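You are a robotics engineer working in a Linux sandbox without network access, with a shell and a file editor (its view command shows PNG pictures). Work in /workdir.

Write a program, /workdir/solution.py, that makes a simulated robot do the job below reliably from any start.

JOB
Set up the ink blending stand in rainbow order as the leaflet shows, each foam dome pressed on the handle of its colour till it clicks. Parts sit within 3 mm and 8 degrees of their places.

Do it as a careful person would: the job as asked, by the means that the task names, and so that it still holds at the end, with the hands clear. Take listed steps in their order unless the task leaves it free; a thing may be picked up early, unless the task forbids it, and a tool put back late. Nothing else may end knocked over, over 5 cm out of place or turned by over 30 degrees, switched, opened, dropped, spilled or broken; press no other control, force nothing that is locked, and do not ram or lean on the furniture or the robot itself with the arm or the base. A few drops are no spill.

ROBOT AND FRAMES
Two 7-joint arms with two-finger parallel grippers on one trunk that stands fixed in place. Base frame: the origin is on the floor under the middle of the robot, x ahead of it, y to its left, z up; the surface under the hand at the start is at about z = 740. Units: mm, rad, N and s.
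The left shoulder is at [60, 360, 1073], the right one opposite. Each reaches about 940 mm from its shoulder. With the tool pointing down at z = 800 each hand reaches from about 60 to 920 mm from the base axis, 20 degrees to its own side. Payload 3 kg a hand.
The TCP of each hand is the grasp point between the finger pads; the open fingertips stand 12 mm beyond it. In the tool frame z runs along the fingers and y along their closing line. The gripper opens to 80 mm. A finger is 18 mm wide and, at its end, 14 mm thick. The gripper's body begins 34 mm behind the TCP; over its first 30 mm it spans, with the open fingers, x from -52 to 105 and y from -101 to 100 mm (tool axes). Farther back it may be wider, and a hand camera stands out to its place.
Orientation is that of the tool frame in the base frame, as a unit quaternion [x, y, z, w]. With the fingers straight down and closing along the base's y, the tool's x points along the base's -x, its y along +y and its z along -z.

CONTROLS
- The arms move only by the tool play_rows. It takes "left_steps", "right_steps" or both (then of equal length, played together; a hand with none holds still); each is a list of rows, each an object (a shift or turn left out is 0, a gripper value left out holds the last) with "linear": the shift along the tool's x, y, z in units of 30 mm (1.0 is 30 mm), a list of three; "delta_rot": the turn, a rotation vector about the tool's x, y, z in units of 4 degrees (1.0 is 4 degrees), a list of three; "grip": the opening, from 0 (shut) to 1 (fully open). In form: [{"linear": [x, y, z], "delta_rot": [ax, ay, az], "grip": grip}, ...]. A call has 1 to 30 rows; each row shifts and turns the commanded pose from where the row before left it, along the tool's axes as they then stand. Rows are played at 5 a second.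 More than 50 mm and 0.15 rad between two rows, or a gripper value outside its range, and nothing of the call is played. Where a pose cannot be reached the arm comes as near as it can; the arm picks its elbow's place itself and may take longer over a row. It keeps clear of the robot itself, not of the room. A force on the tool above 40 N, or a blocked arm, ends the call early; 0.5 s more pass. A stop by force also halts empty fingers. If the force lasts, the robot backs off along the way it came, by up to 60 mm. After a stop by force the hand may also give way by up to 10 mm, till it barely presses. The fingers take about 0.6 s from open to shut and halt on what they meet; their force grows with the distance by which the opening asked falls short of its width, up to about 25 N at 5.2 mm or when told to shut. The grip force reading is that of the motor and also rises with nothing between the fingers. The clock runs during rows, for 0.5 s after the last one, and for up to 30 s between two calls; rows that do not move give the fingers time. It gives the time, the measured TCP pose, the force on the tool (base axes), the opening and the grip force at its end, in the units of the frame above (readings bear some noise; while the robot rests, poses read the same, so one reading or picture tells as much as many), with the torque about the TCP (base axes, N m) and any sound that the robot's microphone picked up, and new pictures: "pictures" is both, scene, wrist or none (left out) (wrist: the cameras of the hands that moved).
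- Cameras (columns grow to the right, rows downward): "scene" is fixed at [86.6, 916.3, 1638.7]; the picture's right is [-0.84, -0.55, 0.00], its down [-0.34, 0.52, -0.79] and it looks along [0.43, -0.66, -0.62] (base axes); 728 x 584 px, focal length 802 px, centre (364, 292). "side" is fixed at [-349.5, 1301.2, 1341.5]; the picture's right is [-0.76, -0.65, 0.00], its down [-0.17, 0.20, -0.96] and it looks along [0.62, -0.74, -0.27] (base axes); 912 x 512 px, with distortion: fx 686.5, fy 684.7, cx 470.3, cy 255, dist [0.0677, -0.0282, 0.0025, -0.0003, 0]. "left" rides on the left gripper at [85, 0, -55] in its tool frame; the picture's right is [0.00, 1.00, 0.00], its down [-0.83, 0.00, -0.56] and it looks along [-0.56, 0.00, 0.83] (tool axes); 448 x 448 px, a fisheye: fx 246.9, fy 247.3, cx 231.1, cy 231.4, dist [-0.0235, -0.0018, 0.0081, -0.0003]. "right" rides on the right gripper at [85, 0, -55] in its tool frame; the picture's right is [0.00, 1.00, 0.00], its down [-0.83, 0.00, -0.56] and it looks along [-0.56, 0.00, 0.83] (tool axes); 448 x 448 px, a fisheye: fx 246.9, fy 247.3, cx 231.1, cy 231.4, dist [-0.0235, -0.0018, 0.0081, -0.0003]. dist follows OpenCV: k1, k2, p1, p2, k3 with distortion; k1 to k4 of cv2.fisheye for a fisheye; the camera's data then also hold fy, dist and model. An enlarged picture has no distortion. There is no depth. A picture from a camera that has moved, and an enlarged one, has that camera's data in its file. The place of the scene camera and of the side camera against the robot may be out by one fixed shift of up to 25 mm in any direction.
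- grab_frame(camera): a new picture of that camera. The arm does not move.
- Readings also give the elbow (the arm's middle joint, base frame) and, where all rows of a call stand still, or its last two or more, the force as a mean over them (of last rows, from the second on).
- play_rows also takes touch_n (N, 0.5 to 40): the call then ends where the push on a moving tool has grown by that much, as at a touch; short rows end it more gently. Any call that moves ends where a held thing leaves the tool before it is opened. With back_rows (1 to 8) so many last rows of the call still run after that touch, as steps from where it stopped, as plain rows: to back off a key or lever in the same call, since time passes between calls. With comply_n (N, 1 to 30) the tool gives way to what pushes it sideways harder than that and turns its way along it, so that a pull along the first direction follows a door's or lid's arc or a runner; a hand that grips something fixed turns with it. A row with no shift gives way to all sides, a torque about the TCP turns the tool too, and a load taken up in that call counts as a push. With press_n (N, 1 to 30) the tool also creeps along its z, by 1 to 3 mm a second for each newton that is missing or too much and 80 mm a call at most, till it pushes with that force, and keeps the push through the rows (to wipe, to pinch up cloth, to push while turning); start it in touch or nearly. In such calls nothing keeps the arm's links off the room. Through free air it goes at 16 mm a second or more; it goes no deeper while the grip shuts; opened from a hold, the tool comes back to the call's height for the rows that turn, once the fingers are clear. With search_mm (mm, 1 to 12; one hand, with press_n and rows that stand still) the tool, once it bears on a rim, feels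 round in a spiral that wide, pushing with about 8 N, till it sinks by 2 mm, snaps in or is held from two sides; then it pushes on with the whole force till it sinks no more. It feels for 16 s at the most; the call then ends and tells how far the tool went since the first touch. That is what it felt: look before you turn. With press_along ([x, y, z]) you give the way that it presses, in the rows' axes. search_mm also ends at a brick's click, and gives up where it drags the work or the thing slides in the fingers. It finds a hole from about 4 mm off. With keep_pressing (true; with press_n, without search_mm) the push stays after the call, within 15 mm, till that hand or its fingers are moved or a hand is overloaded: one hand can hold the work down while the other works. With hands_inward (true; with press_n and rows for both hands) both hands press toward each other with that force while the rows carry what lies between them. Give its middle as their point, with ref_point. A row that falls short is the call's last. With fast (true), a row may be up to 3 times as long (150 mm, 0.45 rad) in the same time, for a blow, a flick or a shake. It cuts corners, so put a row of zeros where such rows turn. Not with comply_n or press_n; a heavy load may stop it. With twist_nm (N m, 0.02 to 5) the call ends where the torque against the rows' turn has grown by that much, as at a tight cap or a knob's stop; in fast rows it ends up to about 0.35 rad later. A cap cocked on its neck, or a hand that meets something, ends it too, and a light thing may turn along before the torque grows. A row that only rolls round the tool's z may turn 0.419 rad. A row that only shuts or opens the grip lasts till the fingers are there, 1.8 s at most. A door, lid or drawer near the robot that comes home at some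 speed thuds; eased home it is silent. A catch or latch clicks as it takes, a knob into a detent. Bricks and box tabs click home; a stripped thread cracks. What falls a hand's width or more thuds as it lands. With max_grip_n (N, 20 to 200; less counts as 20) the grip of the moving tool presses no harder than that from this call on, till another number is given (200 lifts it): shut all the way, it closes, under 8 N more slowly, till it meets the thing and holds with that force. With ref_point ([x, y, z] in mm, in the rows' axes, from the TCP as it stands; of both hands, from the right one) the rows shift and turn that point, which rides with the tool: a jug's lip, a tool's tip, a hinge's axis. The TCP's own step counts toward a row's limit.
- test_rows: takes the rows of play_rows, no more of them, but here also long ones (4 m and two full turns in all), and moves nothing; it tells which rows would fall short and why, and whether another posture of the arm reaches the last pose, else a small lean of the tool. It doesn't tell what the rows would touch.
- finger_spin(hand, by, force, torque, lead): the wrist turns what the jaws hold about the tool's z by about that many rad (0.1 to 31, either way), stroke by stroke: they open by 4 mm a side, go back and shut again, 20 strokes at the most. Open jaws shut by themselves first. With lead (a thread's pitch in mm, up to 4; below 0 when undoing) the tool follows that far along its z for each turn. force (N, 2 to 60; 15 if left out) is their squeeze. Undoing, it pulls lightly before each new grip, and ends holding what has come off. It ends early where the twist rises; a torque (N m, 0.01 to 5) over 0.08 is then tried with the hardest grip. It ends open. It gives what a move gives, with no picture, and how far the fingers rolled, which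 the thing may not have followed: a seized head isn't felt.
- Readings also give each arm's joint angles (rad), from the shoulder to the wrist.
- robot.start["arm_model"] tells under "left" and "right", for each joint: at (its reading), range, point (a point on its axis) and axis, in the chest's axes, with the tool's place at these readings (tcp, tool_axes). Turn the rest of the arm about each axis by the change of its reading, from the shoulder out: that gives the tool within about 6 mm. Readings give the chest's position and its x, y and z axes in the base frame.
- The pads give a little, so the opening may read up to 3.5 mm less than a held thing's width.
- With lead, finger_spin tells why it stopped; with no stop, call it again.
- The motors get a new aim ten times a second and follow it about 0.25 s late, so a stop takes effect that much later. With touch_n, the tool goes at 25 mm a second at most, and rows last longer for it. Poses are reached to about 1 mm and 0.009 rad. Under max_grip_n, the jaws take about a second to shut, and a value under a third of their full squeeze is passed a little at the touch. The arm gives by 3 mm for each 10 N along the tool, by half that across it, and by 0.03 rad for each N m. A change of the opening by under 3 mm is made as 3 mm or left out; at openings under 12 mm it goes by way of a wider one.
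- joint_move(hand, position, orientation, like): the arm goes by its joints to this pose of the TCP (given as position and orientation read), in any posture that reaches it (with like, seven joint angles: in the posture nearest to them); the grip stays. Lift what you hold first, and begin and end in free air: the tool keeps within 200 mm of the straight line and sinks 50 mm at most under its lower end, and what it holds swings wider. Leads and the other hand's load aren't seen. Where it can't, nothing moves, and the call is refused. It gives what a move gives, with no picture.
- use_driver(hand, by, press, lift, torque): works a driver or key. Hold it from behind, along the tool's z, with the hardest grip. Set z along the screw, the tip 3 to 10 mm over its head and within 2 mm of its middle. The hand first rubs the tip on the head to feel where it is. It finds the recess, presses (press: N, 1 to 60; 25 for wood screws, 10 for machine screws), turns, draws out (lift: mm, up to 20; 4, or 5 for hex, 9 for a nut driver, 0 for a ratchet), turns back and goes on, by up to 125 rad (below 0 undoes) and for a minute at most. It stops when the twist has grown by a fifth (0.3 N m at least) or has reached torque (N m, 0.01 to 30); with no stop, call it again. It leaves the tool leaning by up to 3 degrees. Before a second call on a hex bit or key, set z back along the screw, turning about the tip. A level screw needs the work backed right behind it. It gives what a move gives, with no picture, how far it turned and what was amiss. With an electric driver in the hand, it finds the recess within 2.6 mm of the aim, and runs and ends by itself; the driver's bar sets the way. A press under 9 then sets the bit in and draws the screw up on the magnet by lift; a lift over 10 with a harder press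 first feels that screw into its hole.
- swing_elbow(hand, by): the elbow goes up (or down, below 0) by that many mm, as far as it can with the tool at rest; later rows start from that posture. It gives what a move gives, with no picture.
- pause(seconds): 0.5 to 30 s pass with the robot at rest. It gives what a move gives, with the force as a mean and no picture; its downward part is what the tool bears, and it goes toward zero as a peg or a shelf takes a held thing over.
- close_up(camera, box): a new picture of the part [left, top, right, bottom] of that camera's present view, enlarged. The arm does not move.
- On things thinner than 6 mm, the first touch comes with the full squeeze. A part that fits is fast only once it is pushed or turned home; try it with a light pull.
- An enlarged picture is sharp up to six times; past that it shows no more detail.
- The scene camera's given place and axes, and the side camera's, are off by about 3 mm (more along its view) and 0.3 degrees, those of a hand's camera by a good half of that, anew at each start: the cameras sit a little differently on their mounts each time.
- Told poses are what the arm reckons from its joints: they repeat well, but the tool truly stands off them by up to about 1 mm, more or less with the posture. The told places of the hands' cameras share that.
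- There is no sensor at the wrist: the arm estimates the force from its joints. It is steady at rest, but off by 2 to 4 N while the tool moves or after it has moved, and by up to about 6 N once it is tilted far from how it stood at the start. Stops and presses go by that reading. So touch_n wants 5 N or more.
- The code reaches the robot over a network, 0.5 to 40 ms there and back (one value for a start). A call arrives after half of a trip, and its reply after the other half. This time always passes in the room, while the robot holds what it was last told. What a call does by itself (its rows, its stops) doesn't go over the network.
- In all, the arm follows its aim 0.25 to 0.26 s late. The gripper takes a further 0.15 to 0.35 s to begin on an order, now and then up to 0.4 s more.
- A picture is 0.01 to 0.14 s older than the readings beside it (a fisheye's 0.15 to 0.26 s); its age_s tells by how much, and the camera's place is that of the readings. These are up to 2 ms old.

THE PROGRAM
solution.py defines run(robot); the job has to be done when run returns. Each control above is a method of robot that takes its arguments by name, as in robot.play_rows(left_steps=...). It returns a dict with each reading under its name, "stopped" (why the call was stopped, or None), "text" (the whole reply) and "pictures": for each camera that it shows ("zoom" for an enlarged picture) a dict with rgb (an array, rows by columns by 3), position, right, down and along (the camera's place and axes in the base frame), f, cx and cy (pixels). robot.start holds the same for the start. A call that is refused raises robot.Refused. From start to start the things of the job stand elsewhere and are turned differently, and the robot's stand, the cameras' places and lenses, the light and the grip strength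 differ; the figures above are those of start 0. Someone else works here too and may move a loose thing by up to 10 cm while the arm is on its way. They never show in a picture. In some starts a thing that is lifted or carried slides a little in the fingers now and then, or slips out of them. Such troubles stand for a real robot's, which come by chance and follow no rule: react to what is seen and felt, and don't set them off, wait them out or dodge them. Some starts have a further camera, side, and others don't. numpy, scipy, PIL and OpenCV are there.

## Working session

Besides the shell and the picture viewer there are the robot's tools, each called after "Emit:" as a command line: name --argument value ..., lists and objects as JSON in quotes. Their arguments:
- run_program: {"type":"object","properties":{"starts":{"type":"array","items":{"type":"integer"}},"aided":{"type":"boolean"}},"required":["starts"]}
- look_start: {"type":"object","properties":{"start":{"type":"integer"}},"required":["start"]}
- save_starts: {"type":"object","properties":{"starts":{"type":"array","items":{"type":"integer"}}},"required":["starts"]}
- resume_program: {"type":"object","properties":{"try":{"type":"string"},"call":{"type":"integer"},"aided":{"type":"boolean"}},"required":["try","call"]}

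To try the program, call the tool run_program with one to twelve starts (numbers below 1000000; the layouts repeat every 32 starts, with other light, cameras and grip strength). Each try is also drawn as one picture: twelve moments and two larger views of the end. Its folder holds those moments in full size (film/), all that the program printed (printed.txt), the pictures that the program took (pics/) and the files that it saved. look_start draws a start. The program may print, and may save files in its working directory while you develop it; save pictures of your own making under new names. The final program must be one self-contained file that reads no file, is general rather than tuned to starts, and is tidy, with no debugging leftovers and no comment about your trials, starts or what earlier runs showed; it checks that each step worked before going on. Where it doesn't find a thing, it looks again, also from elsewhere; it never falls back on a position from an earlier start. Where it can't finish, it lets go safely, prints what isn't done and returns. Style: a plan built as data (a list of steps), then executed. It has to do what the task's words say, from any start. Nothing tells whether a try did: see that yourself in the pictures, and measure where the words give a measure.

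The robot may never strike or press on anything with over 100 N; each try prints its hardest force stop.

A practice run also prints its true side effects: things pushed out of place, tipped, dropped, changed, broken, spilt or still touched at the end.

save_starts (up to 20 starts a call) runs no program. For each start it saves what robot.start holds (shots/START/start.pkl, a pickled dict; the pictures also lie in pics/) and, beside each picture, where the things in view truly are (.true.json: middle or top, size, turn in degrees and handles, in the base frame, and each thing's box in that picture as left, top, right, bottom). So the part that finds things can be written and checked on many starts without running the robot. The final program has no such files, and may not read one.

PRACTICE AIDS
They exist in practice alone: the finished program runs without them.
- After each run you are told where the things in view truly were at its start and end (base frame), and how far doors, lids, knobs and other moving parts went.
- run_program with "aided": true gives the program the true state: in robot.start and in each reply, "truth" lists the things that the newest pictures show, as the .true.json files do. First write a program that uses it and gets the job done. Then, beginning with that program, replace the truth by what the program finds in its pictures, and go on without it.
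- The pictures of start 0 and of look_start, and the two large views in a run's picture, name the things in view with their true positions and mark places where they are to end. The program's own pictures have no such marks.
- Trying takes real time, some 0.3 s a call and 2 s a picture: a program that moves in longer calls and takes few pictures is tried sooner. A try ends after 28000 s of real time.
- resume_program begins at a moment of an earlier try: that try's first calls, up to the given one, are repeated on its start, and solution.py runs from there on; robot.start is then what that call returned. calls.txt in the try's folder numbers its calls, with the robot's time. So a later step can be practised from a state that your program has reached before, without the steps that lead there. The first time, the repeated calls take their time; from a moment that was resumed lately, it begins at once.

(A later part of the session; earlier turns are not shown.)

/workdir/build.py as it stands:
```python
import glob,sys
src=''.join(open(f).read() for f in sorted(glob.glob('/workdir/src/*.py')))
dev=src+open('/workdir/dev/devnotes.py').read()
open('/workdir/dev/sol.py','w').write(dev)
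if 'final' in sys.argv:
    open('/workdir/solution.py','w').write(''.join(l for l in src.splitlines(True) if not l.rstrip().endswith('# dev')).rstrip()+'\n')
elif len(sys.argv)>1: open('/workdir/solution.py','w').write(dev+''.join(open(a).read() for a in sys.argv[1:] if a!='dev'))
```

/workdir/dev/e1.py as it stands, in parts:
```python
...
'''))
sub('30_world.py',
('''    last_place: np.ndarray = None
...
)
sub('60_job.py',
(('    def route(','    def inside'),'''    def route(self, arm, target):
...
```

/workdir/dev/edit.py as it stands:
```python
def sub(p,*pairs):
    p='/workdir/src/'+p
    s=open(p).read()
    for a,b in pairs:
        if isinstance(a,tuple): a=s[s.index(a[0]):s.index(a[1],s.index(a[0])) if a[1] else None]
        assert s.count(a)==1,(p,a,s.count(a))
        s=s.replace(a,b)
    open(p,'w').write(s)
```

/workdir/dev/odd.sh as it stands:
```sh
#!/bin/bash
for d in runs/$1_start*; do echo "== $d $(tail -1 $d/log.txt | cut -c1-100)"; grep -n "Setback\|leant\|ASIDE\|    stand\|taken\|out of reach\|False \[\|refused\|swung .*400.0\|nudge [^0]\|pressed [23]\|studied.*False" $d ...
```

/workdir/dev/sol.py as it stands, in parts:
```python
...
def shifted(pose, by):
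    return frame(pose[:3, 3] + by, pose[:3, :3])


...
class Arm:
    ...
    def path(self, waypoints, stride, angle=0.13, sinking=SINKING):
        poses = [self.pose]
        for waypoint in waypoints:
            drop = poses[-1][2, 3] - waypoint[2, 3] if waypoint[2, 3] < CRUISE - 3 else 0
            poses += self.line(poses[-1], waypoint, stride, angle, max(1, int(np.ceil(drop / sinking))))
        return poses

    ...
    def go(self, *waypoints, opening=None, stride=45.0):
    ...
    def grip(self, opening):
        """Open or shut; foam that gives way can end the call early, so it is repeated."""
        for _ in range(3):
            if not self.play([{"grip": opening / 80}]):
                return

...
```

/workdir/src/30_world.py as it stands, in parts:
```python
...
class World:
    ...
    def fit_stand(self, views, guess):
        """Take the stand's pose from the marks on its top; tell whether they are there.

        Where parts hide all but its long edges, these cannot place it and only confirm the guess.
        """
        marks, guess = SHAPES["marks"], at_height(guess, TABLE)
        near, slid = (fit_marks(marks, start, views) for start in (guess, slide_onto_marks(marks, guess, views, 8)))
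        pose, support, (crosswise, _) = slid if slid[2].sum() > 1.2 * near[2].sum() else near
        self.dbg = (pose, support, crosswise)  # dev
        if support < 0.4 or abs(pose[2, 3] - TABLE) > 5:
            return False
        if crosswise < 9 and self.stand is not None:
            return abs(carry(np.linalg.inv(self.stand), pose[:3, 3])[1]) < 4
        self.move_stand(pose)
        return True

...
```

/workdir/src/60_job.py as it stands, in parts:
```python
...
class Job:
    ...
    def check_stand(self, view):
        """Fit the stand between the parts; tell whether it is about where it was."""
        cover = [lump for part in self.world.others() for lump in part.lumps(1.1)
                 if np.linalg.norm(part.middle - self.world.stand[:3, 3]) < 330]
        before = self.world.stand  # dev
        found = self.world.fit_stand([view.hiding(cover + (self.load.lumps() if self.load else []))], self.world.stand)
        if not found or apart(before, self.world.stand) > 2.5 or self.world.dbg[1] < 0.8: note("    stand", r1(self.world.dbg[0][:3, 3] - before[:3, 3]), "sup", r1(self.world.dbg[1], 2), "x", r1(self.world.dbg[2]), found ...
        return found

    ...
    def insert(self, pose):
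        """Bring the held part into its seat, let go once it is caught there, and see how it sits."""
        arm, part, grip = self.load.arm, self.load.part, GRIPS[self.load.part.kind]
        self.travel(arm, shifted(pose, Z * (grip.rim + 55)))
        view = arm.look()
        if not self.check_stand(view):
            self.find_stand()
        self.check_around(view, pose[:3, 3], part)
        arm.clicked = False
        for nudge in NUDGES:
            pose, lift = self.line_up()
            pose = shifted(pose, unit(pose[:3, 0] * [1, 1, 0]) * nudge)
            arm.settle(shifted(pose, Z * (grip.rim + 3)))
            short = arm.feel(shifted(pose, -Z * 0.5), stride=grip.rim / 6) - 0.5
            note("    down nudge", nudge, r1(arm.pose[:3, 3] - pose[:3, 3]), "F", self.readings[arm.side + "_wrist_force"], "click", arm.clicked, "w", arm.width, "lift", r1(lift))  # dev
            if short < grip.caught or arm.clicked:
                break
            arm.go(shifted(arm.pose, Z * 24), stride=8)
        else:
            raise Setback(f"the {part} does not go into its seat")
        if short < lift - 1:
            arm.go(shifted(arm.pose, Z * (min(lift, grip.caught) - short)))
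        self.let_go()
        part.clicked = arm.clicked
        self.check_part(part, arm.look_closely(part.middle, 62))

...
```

Emit:
run_program --starts '[16,17,18,19,20,21]'

```text
start 16: the program ran to its end; ended at 692 s after 560 calls; force stops 0; side effects: none; picture: runs/024_start16/film.png
truly, at the start (base frame, mm): blending stand middle [625.0, -140.0, 754.0], turned -90.0 degrees; blending ink middle [665.0, -624.0, 752.0], turned -167.0 degrees; blending handle middle [653.0, 108.0, 783.0], turned -92.0 degrees; blending ink middle [704.0, -508.0, 761.0], turned -103.0 degrees; blending handle middle [879.0, 161.0, 774.0], turned -167.0 degrees; blending ink middle [727.0, -280.0, 752.0], turned -16.0 degrees; blending handle middle [689.0, 240.0, 783.0], turned 46.0 degrees; blending ink middle [671.0, -360.0, 761.0], turned 4.0 degrees; blending handle middle [702.0, 367.0, 774.0], turned 89.0 degrees; blending ink middle [869.0, -515.0, 752.0], turned 131.0 degrees; blending handle middle [622.0, 215.0, 783.0], turned -10.0 degrees; blending ink middle [683.0, -436.0, 761.0], turned 119.0 degrees; blending handle middle [747.0, 19.0, 774.0], turned 178.0 degrees; foam dome middle [581.0, -488.0, 760.0], turned 42.0 degrees; foam dome middle [889.0, 256.0, 751.0], turned 100.0 degrees; foam dome middle [574.0, -418.0, 760.0], turned -112.0 degrees
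truly, at the end (base frame, mm): blending stand middle [625.0, -140.0, 754.0], turned -90.0 degrees; blending ink middle [591.0, -9.0, 762.0], turned 180.0 degrees; blending handle middle [659.0, -10.0, 782.0], turned -98.0 degrees; blending ink middle [592.0, -62.0, 762.0], turned 0.0 degrees; blending handle middle [659.0, -62.0, 782.0], turned 174.0 degrees; blending ink middle [591.0, -114.0, 762.0], turned 89.0 degrees; blending handle middle [659.0, -114.0, 782.0], turned 22.0 degrees; blending ink middle [592.0, -165.0, 762.0], turned 0.0 degrees; blending handle middle [659.0, -166.0, 782.0], turned 50.0 degrees; blending ink middle [591.0, -219.0, 762.0], turned 90.0 degrees; blending handle middle [659.0, -218.0, 782.0], turned -23.0 degrees; blending ink middle [591.0, -270.0, 762.0], turned 179.0 degrees; blending handle middle [659.0, -270.0, 782.0], turned 154.0 degrees; foam dome middle [659.0, -10.0, 822.0], turned 88.0 degrees; foam dome middle [659.0, -62.0, 822.0], turned 53.0 degrees; foam dome middle [659.0, -114.0, 822.0], turned -82.0 degrees
All parts are in their places.

start 17: the program ran to its end; ended at 863 s after 654 calls; force stops 0; side effects: none; picture: runs/024_start17/film.png
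truly, at the start (base frame, mm): blending stand middle [626.0, -145.0, 754.0], turned -91.0 degrees; blending ink middle [518.0, -578.0, 752.0], turned 83.0 degrees; blending handle middle [665.0, 116.0, 783.0], turned -86.0 degrees; blending ink middle [695.0, -545.0, 761.0], turned 100.0 degrees; blending handle middle [918.0, 124.0, 774.0], turned 52.0 degrees; blending ink middle [750.0, -241.0, 752.0], turned 60.0 degrees; blending handle middle [610.0, 260.0, 783.0], turned 90.0 degrees; blending ink middle [673.0, -378.0, 761.0], turned -97.0 degrees; blending handle middle [799.0, 97.0, 754.0], turned -83.0 degrees; blending ink middle [893.0, -404.0, 752.0], turned -113.0 degrees; blending handle middle [660.0, 183.0, 783.0], turned -86.0 degrees; blending ink middle [673.0, -450.0, 761.0], turned -92.0 degrees; blending handle middle [834.0, 349.0, 774.0], turned 142.0 degrees; foam dome middle [524.0, -426.0, 751.0], turned 94.0 degrees; foam dome middle [511.0, 1.0, 751.0], turned -93.0 degrees; foam dome middle [592.0, -353.0, 760.0], turned -130.0 degrees
truly, at the end (base frame, mm): blending stand middle [630.0, -145.0, 754.0], turned -90.0 degrees; blending ink middle [596.0, -15.0, 762.0], turned 90.0 degrees; blending handle middle [665.0, -15.0, 782.0], turned -98.0 degrees; blending ink middle [596.0, -66.0, 762.0], turned -90.0 degrees; blending handle middle [664.0, -67.0, 782.0], turned -10.0 degrees; blending ink middle [596.0, -118.0, 762.0], turned 0.0 degrees; blending handle middle [664.0, -119.0, 782.0], turned 59.0 degrees; blending ink middle [596.0, -170.0, 762.0], turned -91.0 degrees; blending handle middle [663.0, -171.0, 782.0], turned -170.0 degrees; blending ink middle [594.0, -222.0, 762.0], turned -90.0 degrees; blending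 handle middle [663.0, -223.0, 782.0], turned -108.0 degrees; blending ink middle [594.0, -275.0, 762.0], turned 0.0 degrees; blending handle middle [663.0, -275.0, 782.0], turned 81.0 degrees; foam dome middle [665.0, -15.0, 822.0], turned 137.0 degrees; foam dome middle [664.0, -67.0, 822.0], turned -94.0 degrees; foam dome middle [664.0, -119.0, 822.0], turned -104.0 degrees
All parts are in their places.

start 18: the program ran to its end; ended at 817 s after 647 calls; force stops 0; side effects: none; picture: runs/024_start18/film.png
truly, at the start (base frame, mm): blending stand middle [583.0, -281.0, 754.0], turned -86.0 degrees; blending ink middle [736.0, -566.0, 761.0], turned 20.0 degrees; blending handle middle [677.0, -48.0, 783.0], turned -90.0 degrees; blending ink middle [673.0, -672.0, 761.0], turned -90.0 degrees; blending handle middle [885.0, 6.0, 774.0], turned -75.0 degrees; blending ink middle [822.0, -556.0, 752.0], turned -21.0 degrees; blending handle middle [677.0, 88.0, 783.0], turned -90.0 degrees; blending ink middle [612.0, -610.0, 761.0], turned 0.0 degrees; blending handle middle [877.0, 129.0, 774.0], turned -99.0 degrees; blending ink middle [754.0, -428.0, 752.0], turned -46.0 degrees; blending handle middle [629.0, -12.0, 783.0], turned 174.0 degrees; blending ink middle [673.0, -600.0, 761.0], turned -92.0 degrees; blending handle middle [767.0, -49.0, 783.0], turned 18.0 degrees; foam dome middle [548.0, -598.0, 758.0], turned -173.0 degrees; foam dome middle [751.0, -167.0, 751.0], turned 134.0 degrees; foam dome middle [612.0, -493.0, 760.0], turned 107.0 degrees
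truly, at the end (base frame, mm): blending stand middle [583.0, -281.0, 754.0], turned -86.0 degrees; blending ink middle [541.0, -154.0, 762.0], turned 4.0 degrees; blending handle middle [609.0, -149.0, 782.0], turned -98.0 degrees; blending ink middle [544.0, -205.0, 762.0], turned 94.0 degrees; blending handle middle [612.0, -201.0, 782.0], turned -29.0 degrees; blending ink middle [548.0, -258.0, 762.0], turned 4.0 degrees; blending handle middle [615.0, -253.0, 782.0], turned -115.0 degrees; blending ink middle [550.0, -310.0, 762.0], turned 94.0 degrees; blending handle middle [619.0, -305.0, 782.0], turned -122.0 degrees; blending ink middle [555.0, -362.0, 762.0], turned 3.0 degrees; blending handle middle [622.0, -356.0, 782.0], turned 162.0 degrees; blending ink middle [558.0, -413.0, 762.0], turned -86.0 degrees; blending handle middle [626.0, -409.0, 782.0], turned -2.0 degrees; foam dome middle [609.0, -149.0, 822.0], turned -124.0 degrees; foam dome middle [612.0, -201.0, 822.0], turned 130.0 degrees; foam dome middle [615.0, -253.0, 822.0], turned 110.0 degrees
All parts are in their places.

start 19: the program ran to its end; ended at 743 s after 593 calls; force stops 0; side effects: none; picture: runs/024_start19/film.png
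truly, at the start (base frame, mm): blending stand middle [641.0, -99.0, 754.0], turned -87.0 degrees; blending ink middle [831.0, -491.0, 752.0], turned -68.0 degrees; blending handle middle [710.0, 134.0, 783.0], turned -102.0 degrees; blending ink middle [662.0, -480.0, 761.0], turned -30.0 degrees; blending handle middle [931.0, 171.0, 774.0], turned -69.0 degrees; blending ink middle [795.0, -594.0, 752.0], turned 53.0 degrees; blending handle middle [677.0, 288.0, 783.0], turned -90.0 degrees; blending ink middle [673.0, -328.0, 761.0], turned -97.0 degrees; blending handle middle [517.0, 61.0, 774.0], turned 17.0 degrees; blending ink middle [766.0, -231.0, 752.0], turned -86.0 degrees; blending handle middle [610.0, 194.0, 783.0], turned -131.0 degrees; blending ink middle [673.0, -400.0, 761.0], turned -92.0 degrees; blending handle middle [629.0, 122.0, 783.0], turned 20.0 degrees; foam dome middle [601.0, -383.0, 760.0], turned -22.0 degrees; foam dome middle [759.0, 59.0, 751.0], turned 5.0 degrees; foam dome middle [569.0, -306.0, 760.0], turned -138.0 degrees
truly, at the end (base frame, mm): blending stand middle [641.0, -99.0, 754.0], turned -87.0 degrees; blending ink middle [602.0, 30.0, 762.0], turned 3.0 degrees; blending handle middle [670.0, 32.0, 782.0], turned -114.0 degrees; blending ink middle [604.0, -23.0, 762.0], turned 3.0 degrees; blending handle middle [672.0, -20.0, 782.0], turned -137.0 degrees; blending ink middle [607.0, -75.0, 762.0], turned 92.0 degrees; blending handle middle [675.0, -72.0, 782.0], turned -122.0 degrees; blending ink middle [608.0, -126.0, 762.0], turned -87.0 degrees; blending handle middle [677.0, -124.0, 782.0], turned 15.0 degrees; blending ink middle [611.0, -178.0, 762.0], turned 2.0 degrees; blending handle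 middle [679.0, -175.0, 782.0], turned -146.0 degrees; blending ink middle [613.0, -230.0, 762.0], turned -87.0 degrees; blending handle middle [681.0, -227.0, 782.0], turned -6.0 degrees; foam dome middle [670.0, 32.0, 822.0], turned 12.0 degrees; foam dome middle [672.0, -20.0, 822.0], turned -17.0 degrees; foam dome middle [675.0, -72.0, 822.0], turned -124.0 degrees
All parts are in their places.

start 20: the program ran to its end; ended at 757 s after 591 calls; force stops 0; side effects: none; picture: runs/024_start20/film.png
truly, at the start (base frame, mm): blending stand middle [620.0, -202.0, 754.0], turned -154.0 degrees; blending ink middle [886.0, -529.0, 752.0], turned -5.0 degrees; blending handle middle [677.0, 52.0, 783.0], turned -90.0 degrees; blending ink middle [673.0, -572.0, 761.0], turned -90.0 degrees; blending handle middle [908.0, 122.0, 774.0], turned 91.0 degrees; blending ink middle [816.0, -492.0, 752.0], turned -118.0 degrees; blending handle middle [631.0, 189.0, 783.0], turned -179.0 degrees; blending ink middle [717.0, -478.0, 761.0], turned -69.0 degrees; blending handle middle [820.0, 88.0, 774.0], turned 74.0 degrees; blending ink middle [841.0, -600.0, 752.0], turned -41.0 degrees; blending handle middle [713.0, 126.0, 783.0], turned -158.0 degrees; blending ink middle [626.0, -497.0, 761.0], turned -161.0 degrees; blending handle middle [626.0, -24.0, 774.0], turned -99.0 degrees; foam dome middle [558.0, -571.0, 760.0], turned -122.0 degrees; foam dome middle [647.0, 315.0, 751.0], turned -122.0 degrees; foam dome middle [596.0, -410.0, 760.0], turned -79.0 degrees
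truly, at the end (base frame, mm): blending stand middle [621.0, -204.0, 754.0], turned -154.0 degrees; blending ink middle [722.0, -115.0, 762.0], turned -64.0 degrees; blending handle middle [753.0, -177.0, 782.0], turned -107.0 degrees; blending ink middle [676.0, -139.0, 762.0], turned 26.0 degrees; blending handle middle [706.0, -200.0, 782.0], turned 66.0 degrees; blending ink middle [629.0, -162.0, 762.0], turned -154.0 degrees; blending handle middle [659.0, -222.0, 782.0], turned 146.0 degrees; blending ink middle [583.0, -185.0, 762.0], turned -64.0 degrees; blending handle middle [612.0, -246.0, 782.0], turned 100.0 degrees; blending ink middle [536.0, -208.0, 762.0], turned -154.0 degrees; blending handle middle [566.0, -268.0, 782.0], turned 178.0 degrees; blending ink middle [490.0, -231.0, 762.0], turned -154.0 degrees; blending handle middle [519.0, -291.0, 782.0], turned -122.0 degrees; foam dome middle [753.0, -177.0, 822.0], turned -85.0 degrees; foam dome middle [706.0, -200.0, 822.0], turned 9.0 degrees; foam dome middle [659.0, -222.0, 822.0], turned -41.0 degrees
All parts are in their places.

start 21: the program ran to its end; ended at 929 s after 680 calls; force stops 0; side effects: none; picture: runs/024_start21/film.png
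truly, at the start (base frame, mm): blending stand middle [588.0, -189.0, 754.0], turned -5.0 degrees; blending ink middle [629.0, -607.0, 761.0], turned -64.0 degrees; blending handle middle [677.0, 52.0, 783.0], turned -90.0 degrees; blending ink middle [703.0, -592.0, 761.0], turned 74.0 degrees; blending handle middle [825.0, 302.0, 774.0], turned 127.0 degrees; blending ink middle [700.0, -320.0, 752.0], turned -154.0 degrees; blending handle middle [625.0, 79.0, 783.0], turned 60.0 degrees; blending ink middle [710.0, -411.0, 761.0], turned 171.0 degrees; blending handle middle [861.0, 68.0, 774.0], turned -114.0 degrees; blending ink middle [923.0, -515.0, 752.0], turned 165.0 degrees; blending handle middle [677.0, 120.0, 783.0], turned -90.0 degrees; blending ink middle [653.0, -477.0, 761.0], turned 35.0 degrees; blending handle middle [591.0, 270.0, 754.0], turned -2.0 degrees; foam dome middle [594.0, -428.0, 760.0], turned 95.0 degrees; foam dome middle [600.0, 163.0, 760.0], turned -134.0 degrees; foam dome middle [532.0, -448.0, 751.0], turned -15.0 degrees
truly, at the end (base frame, mm): blending stand middle [588.0, -189.0, 754.0], turned -5.0 degrees; blending ink middle [456.0, -212.0, 762.0], turned -4.0 degrees; blending handle middle [460.0, -144.0, 782.0], turned -120.0 degrees; blending ink middle [507.0, -216.0, 762.0], turned 176.0 degrees; blending handle middle [513.0, -149.0, 782.0], turned 100.0 degrees; blending ink middle [559.0, -221.0, 762.0], turned -95.0 degrees; blending handle middle [565.0, -153.0, 782.0], turned 39.0 degrees; blending ink middle [611.0, -224.0, 762.0], turned 176.0 degrees; blending handle middle [617.0, -156.0, 782.0], turned -118.0 degrees; blending ink middle [663.0, -230.0, 762.0], turned -5.0 degrees; blending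 handle middle [669.0, -161.0, 782.0], turned -110.0 degrees; blending ink middle [715.0, -233.0, 762.0], turned 85.0 degrees; blending handle middle [720.0, -165.0, 782.0], turned -5.0 degrees; foam dome middle [460.0, -144.0, 822.0], turned 133.0 degrees; foam dome middle [513.0, -149.0, 822.0], turned -143.0 degrees; foam dome middle [565.0, -153.0, 822.0], turned 24.0 degrees
All parts are in their places.
```

```bash
cd /workdir; bash dev/odd.sh 024 110 22 | grep -v swung; grep -h "wide stand" runs/024*/log.txt; grep -c snap runs/024*/log.txt
```

```text
== runs/024_start16 All parts are in their places.
145: stand [-0.2, 0.4, 0.3] sup 0.8 x 44.3 True
159: stand [-0.2, -0.4, 0.2] sup 0.78 x 34.1 True
188: stand [-0.0, -0.0, -1.1] sup 0.71 x 15.0 True
233: down nudge 1.1 [0.1, 0.3, 2.0] F [-0.2, 1.8, 5.7] click False w 30.7 lift 0.0
273: stand [-0.6, 0.4, 0.3] sup 0.71 x 3.4 True
278: stand [-0.1, 0.3, 0.1] sup 0.8 x 23.2 True
== runs/024_start17 All parts are in their places.
79: result blue ink False [0.7, 3.7, 0.2] tilt 0.4 sup 1.0
83: stand [3.5, -1.4, 0.4] sup 0.96 x 57.4 True
162: taken True [-0.3, 0.0, 0.3] 31.0 19.1 [4.9, -6.7, -0.3] [-2.5, 0.9, 0.3] sight [-0.09, -0.71, -0.7] [-0.0
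284: stand [-0.6, 1.1, -0.3] sup 0.75 x 21.3 True
309: stand [0.4, -0.2, 0.1] sup 0.71 x 3.5 True
314: stand [0.2, 0.7, 0.3] sup 0.76 x 22.6 True
== runs/024_start18 All parts are in their places.
105: joint_move refused left [1.3, 0.8, -0.1, 1.3, -0.1, 0.9, 1.0] [400.0, 480.0, 1030.0]
164: stand [0.4, -0.1, -0.4] sup 0.79 x 47.1 True
225: stand [0.1, 0.2, -0.2] sup 0.78 x 14.1 True
254: stand [0.7, -0.0, -0.3] sup 0.78 x 14.4 True
== runs/024_start19 All parts are in their places.
170: stand [-0.3, -1.1, -0.5] sup 0.78 x 19.9 True
216: stand [-0.8, 0.3, -0.8] sup 0.7 x 2.7 True
234: stand [0.1, -1.1, -0.5] sup 0.74 x 3.1 True
252: stand [0.1, -3.7, -0.7] sup 0.66 x 3.7 True
263: down nudge 1.1 [0.4, 0.2, 1.9] F [0.5, 1.1, 6.3] click False w 30.4 lift 0.0
286: stand [-0.3, 0.1, -0.3] sup 0.72 x 3.4 True
291: stand [-0.3, 0.1, -0.4] sup 0.76 x 22.9 True
== runs/024_start20 All parts are in their places.
69: result blue ink False [0.6, 3.2, 0.0] tilt 0.3 sup 1.0
223: stand [-0.9, 1.2, -0.7] sup 0.74 x 3.1 True
== runs/024_start21 All parts are in their places.
179: taken True [-0.3, 0.4, -0.5] 30.8 18.9 [0.1, 0.4, 2.1] [3.3, 3.3, -4.3] sight [-0.12, 0.76, -0.64] [-0.11
266: stand [0.4, -0.1, 0.1] sup 0.78 x 2.7 True
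    wide stand [625.0, -139.8, 739.9] sup 0.96 x 593.9 True
    wide stand [626.8, -143.9, 740.0] sup 0.96 x 600.1 True
    wide stand [581.2, -283.6, 739.4] sup 0.94 x 653.5 True
    wide stand [641.1, -98.6, 740.8] sup 0.94 x 505.1 True
    wide stand [620.4, -201.9, 740.2] sup 0.97 x 588.4 True
    wide stand [587.6, -188.7, 739.4] sup 0.92 x 655.7 True
runs/024_start16/log.txt:6
runs/024_start17/log.txt:6
runs/024_start18/log.txt:6
runs/024_start19/log.txt:6
runs/024_start20/log.txt:6
runs/024_start21/log.txt:6
```

```bash
cd /workdir && sed -n 62,84p runs/024_start17/log.txt | cut -c1-150; echo; sed -n 54,73p runs/024_start20/log.txt | cut -c1-150; sed -n 103,108p runs/024_start18/log.txt | cut -c1-200
```

```text
    shut 37.4 26.6 at [0.7, -0.2, 0.7]
    hold [3.8, 2.6, 22.5] [4.0, 2.6, 22.3] axis [-16.7, -9.7] was [4.5, 3.1, 22.4] sup 0.7 w 37.4
    place standings right c1.4 [451.0, -109.0, 763.0] tilt 19 roll 103 bend 29 o0
    elbow right [282.0, -368.0, 1313.0] [-0.3, 0.5, 0.7, 2.4, -0.1, 0.6, -2.6] -> [259.0, -316.0, 1328.0] [0.0, 0.4, 0.4, 2.4, 0.2, 0.6, -2.9] 1.2 0.5
    hold [3.9, 2.9, 22.4] [3.8, 2.9, 22.5] axis [-15.9, -9.4] was [4.0, 2.6, 22.3] sup 0.79 w 37.1
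blue ink  t 189.7 q3 [-0.4, 0.5] real 314
    grasp right c1.9 [448.0, -108.0, 767.0] tilt 0 roll 100 bend 14 o48 direct
    seen blue ink [448.1, -108.4, 740.4] tilt 0.2 sup 1.0 moved 0.6
    grasp right c1.1 [448.0, -108.0, 767.0] tilt 0 roll 101 bend 13 o48 direct
    seen blue ink [448.2, -108.1, 740.0] tilt 0.0 sup 1.0 moved 0.6
    shut 35.3 26.6 at [0.0, 0.0, 0.0]
    hold [-0.3, 0.2, 26.8] [-0.1, 0.2, 26.7] axis [0.0, 0.3] was [-0.0, -0.1, 27.0] sup 1.0 w 35.3
    place seatings right c2.1 [591.0, -222.0, 782.0] tilt 0 roll 29 bend 24 o0
    place seatings right c1.3 [591.0, -222.0, 782.0] tilt 0 roll 29 bend 24 o0
    hold [0.2, 0.0, 26.5] [-0.0, 0.0, 26.7] axis [0.0, 0.4] was [-0.1, 0.2, 26.7] sup 0.94 w 35.3
    place seatings right c1.3 [591.0, -222.0, 782.0] tilt 0 roll 29 bend 24 o0
    down nudge 0 [0.3, 0.1, 0.3] F [-2.6, -0.6, 3.8] click False w 35.3 lift 4.9
    result blue ink False [0.7, 3.7, 0.2] tilt 0.4 sup 1.0
blue ink  t 218.5 q3 [-0.4, -0.0] real 365
    grasp left c12.3 [592.0, -223.0, 778.0] tilt 10 roll 2 bend 46 o52
    seen blue ink [594.7, -223.1, 750.8] tilt 0.3 sup 1.0 moved 0.9
    stand [3.5, -1.4, 0.4] sup 0.96 x 57.4 True
purple ink  t 232.8 q3 [0.1, -0.2] real 389

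    ! t 142.4 stopped in row 9 (right hand): the force on the tool changed by as much as was asked {} [1.3, 0.3, 2.9]
    down nudge 0 [-0.4, 0.1, 3.0] F [1.3, 0.3, 2.9] click False w 35.0 lift 4.1
    result green ink True [-0.8, 0.3, 0.1] tilt 0.4 sup 1.0
blue ink  t 146.3 q3 [-0.4, 0.1] real 255
    grasp right c3.9 [842.0, -600.0, 766.0] tilt 11 roll 112 bend 46 o48 direct
    seen blue ink [842.5, -599.4, 740.7] tilt 0.1 sup 1.0 moved 2.9
    grasp right c3.8 [843.0, -599.0, 769.0] tilt 10 roll 111 bend 50 o48 direct
    seen blue ink [842.1, -599.6, 740.5] tilt 0.0 sup 1.0 moved 0.4
    shut 35.0 34.1 at [-0.3, 0.3, 0.0]
    hold [-4.9, -0.3, 27.6] [-4.6, -0.3, 27.5] axis [10.1, 0.2] was [-4.7, -0.1, 28.0] sup 0.98 w 35.0
    place seatings right c2.4 [535.0, -204.0, 783.0] tilt 10 roll -37 bend 34 o0
    place seatings right c1.3 [535.0, -204.0, 783.0] tilt 10 roll -37 bend 34 o0
    hold [-4.2, 0.2, 27.9] [-4.5, 0.2, 28.1] axis [9.9, -0.1] was [-4.6, -0.3, 27.5] sup 1.0 w 35.0
    place seatings right c1.1 [535.0, -204.0, 783.0] tilt 9 roll -37 bend 34 o0
    down nudge 0 [-0.8, 0.1, -0.1] F [-0.2, -0.9, 4.0] click False w 35.0 lift 3.6
    result blue ink False [0.6, 3.2, 0.0] tilt 0.3 sup 1.0
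blue ink  t 180.6 q3 [-0.4, -0.1] real 308
    grasp right c12.3 [535.0, -205.0, 778.0] tilt 9 roll -36 bend 16 o52
    seen blue ink [535.8, -207.4, 750.8] tilt 0.3 sup 1.0 moved 0.1
purple ink  t 186.7 q3 [-0.4, -0.2] real 321
orange handle  t 318.0 q3 [-0.5, 0.5] real 579
    stuck left [402.5, -340.2, 915.6] for [400.0, 480.0, 1030.0] [1.3, 0.8, -0.1, 1.3, -0.1, 0.9, 1.0]
    joint_move refused left [1.3, 0.8, -0.1, 1.3, -0.1, 0.9, 1.0] [400.0, 480.0, 1030.0]
    elbow left [-65.0, 492.0, 1344.0] [0.5, -0.7, -0.8, 2.7, -0.6, 1.1, 0.1] -> [-45.0, 391.0, 1381.0] [0.0, -0.6, -0.4, 2.7, -0.2, 1.0, -0.2] 1.4 0.4 None
    swung left [1.3, 0.8, -0.1, 1.3, -0.1, 0.9, 1.0] [0.0, -0.6, -0.4, 2.7, -0.2, 1.0, -0.2] [401.0, 480.0, 1031.0] elbow [-45.0, 391.0, 1381.0] t 326.9
    swung right [-0.8, -0.6, 0.5, 2.7, 0.3, 1.0, -0.6] [-0.4, -0.5, 0.1, 2.7, 0.0, 1.0, -0.4] [400.0, -480.0, 1030.0] elbow [-21.0, -318.0, 1387.0] t 328.2
```

```bash
cd /workdir && python3 - <<'EOF'
import sys; sys.path.insert(0,'dev')
from edit import sub
sub('60_job.py',('''        if short < lift - 1:
            arm.go(shifted(arm.pose, Z * (min(lift, grip.caught) - short)))
''','''        if lift > max(short, 1):
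            arm.go(shifted(arm.pose, Z * (min(lift, grip.caught) + 1 - short)))
'''),('self.world.dbg[1] < 0.8','self.world.dbg[1] < 0.64'))
sub('30_world.py',('if support < 0.4 or abs','if support < 0.52 or abs'))
EOF
python3 build.py dev; cat > dev/odd.sh <<'EOF'
#!/bin/bash
for d in runs/$1_start*; do echo "== $d snaps $(grep -c snap $d/log.txt) $(tail -1 $d/log.txt | cut -c1-100)"; grep -n "Setback\|leant\|ASIDE\|    stand\|taken\|out of reach\|False \[\|refused\|nudge [^01]\|pressed [23]\|studied.*False\|thud" $d/log.txt | sed 's/did not get there: stopped in row [0-9]* ([a-z]* hand)//; s/; the commanded.*//; s/  */ /g' | cut -c1-${2:-100} | head -${3:-16}; done
EOF
```

```text
(no output)
```

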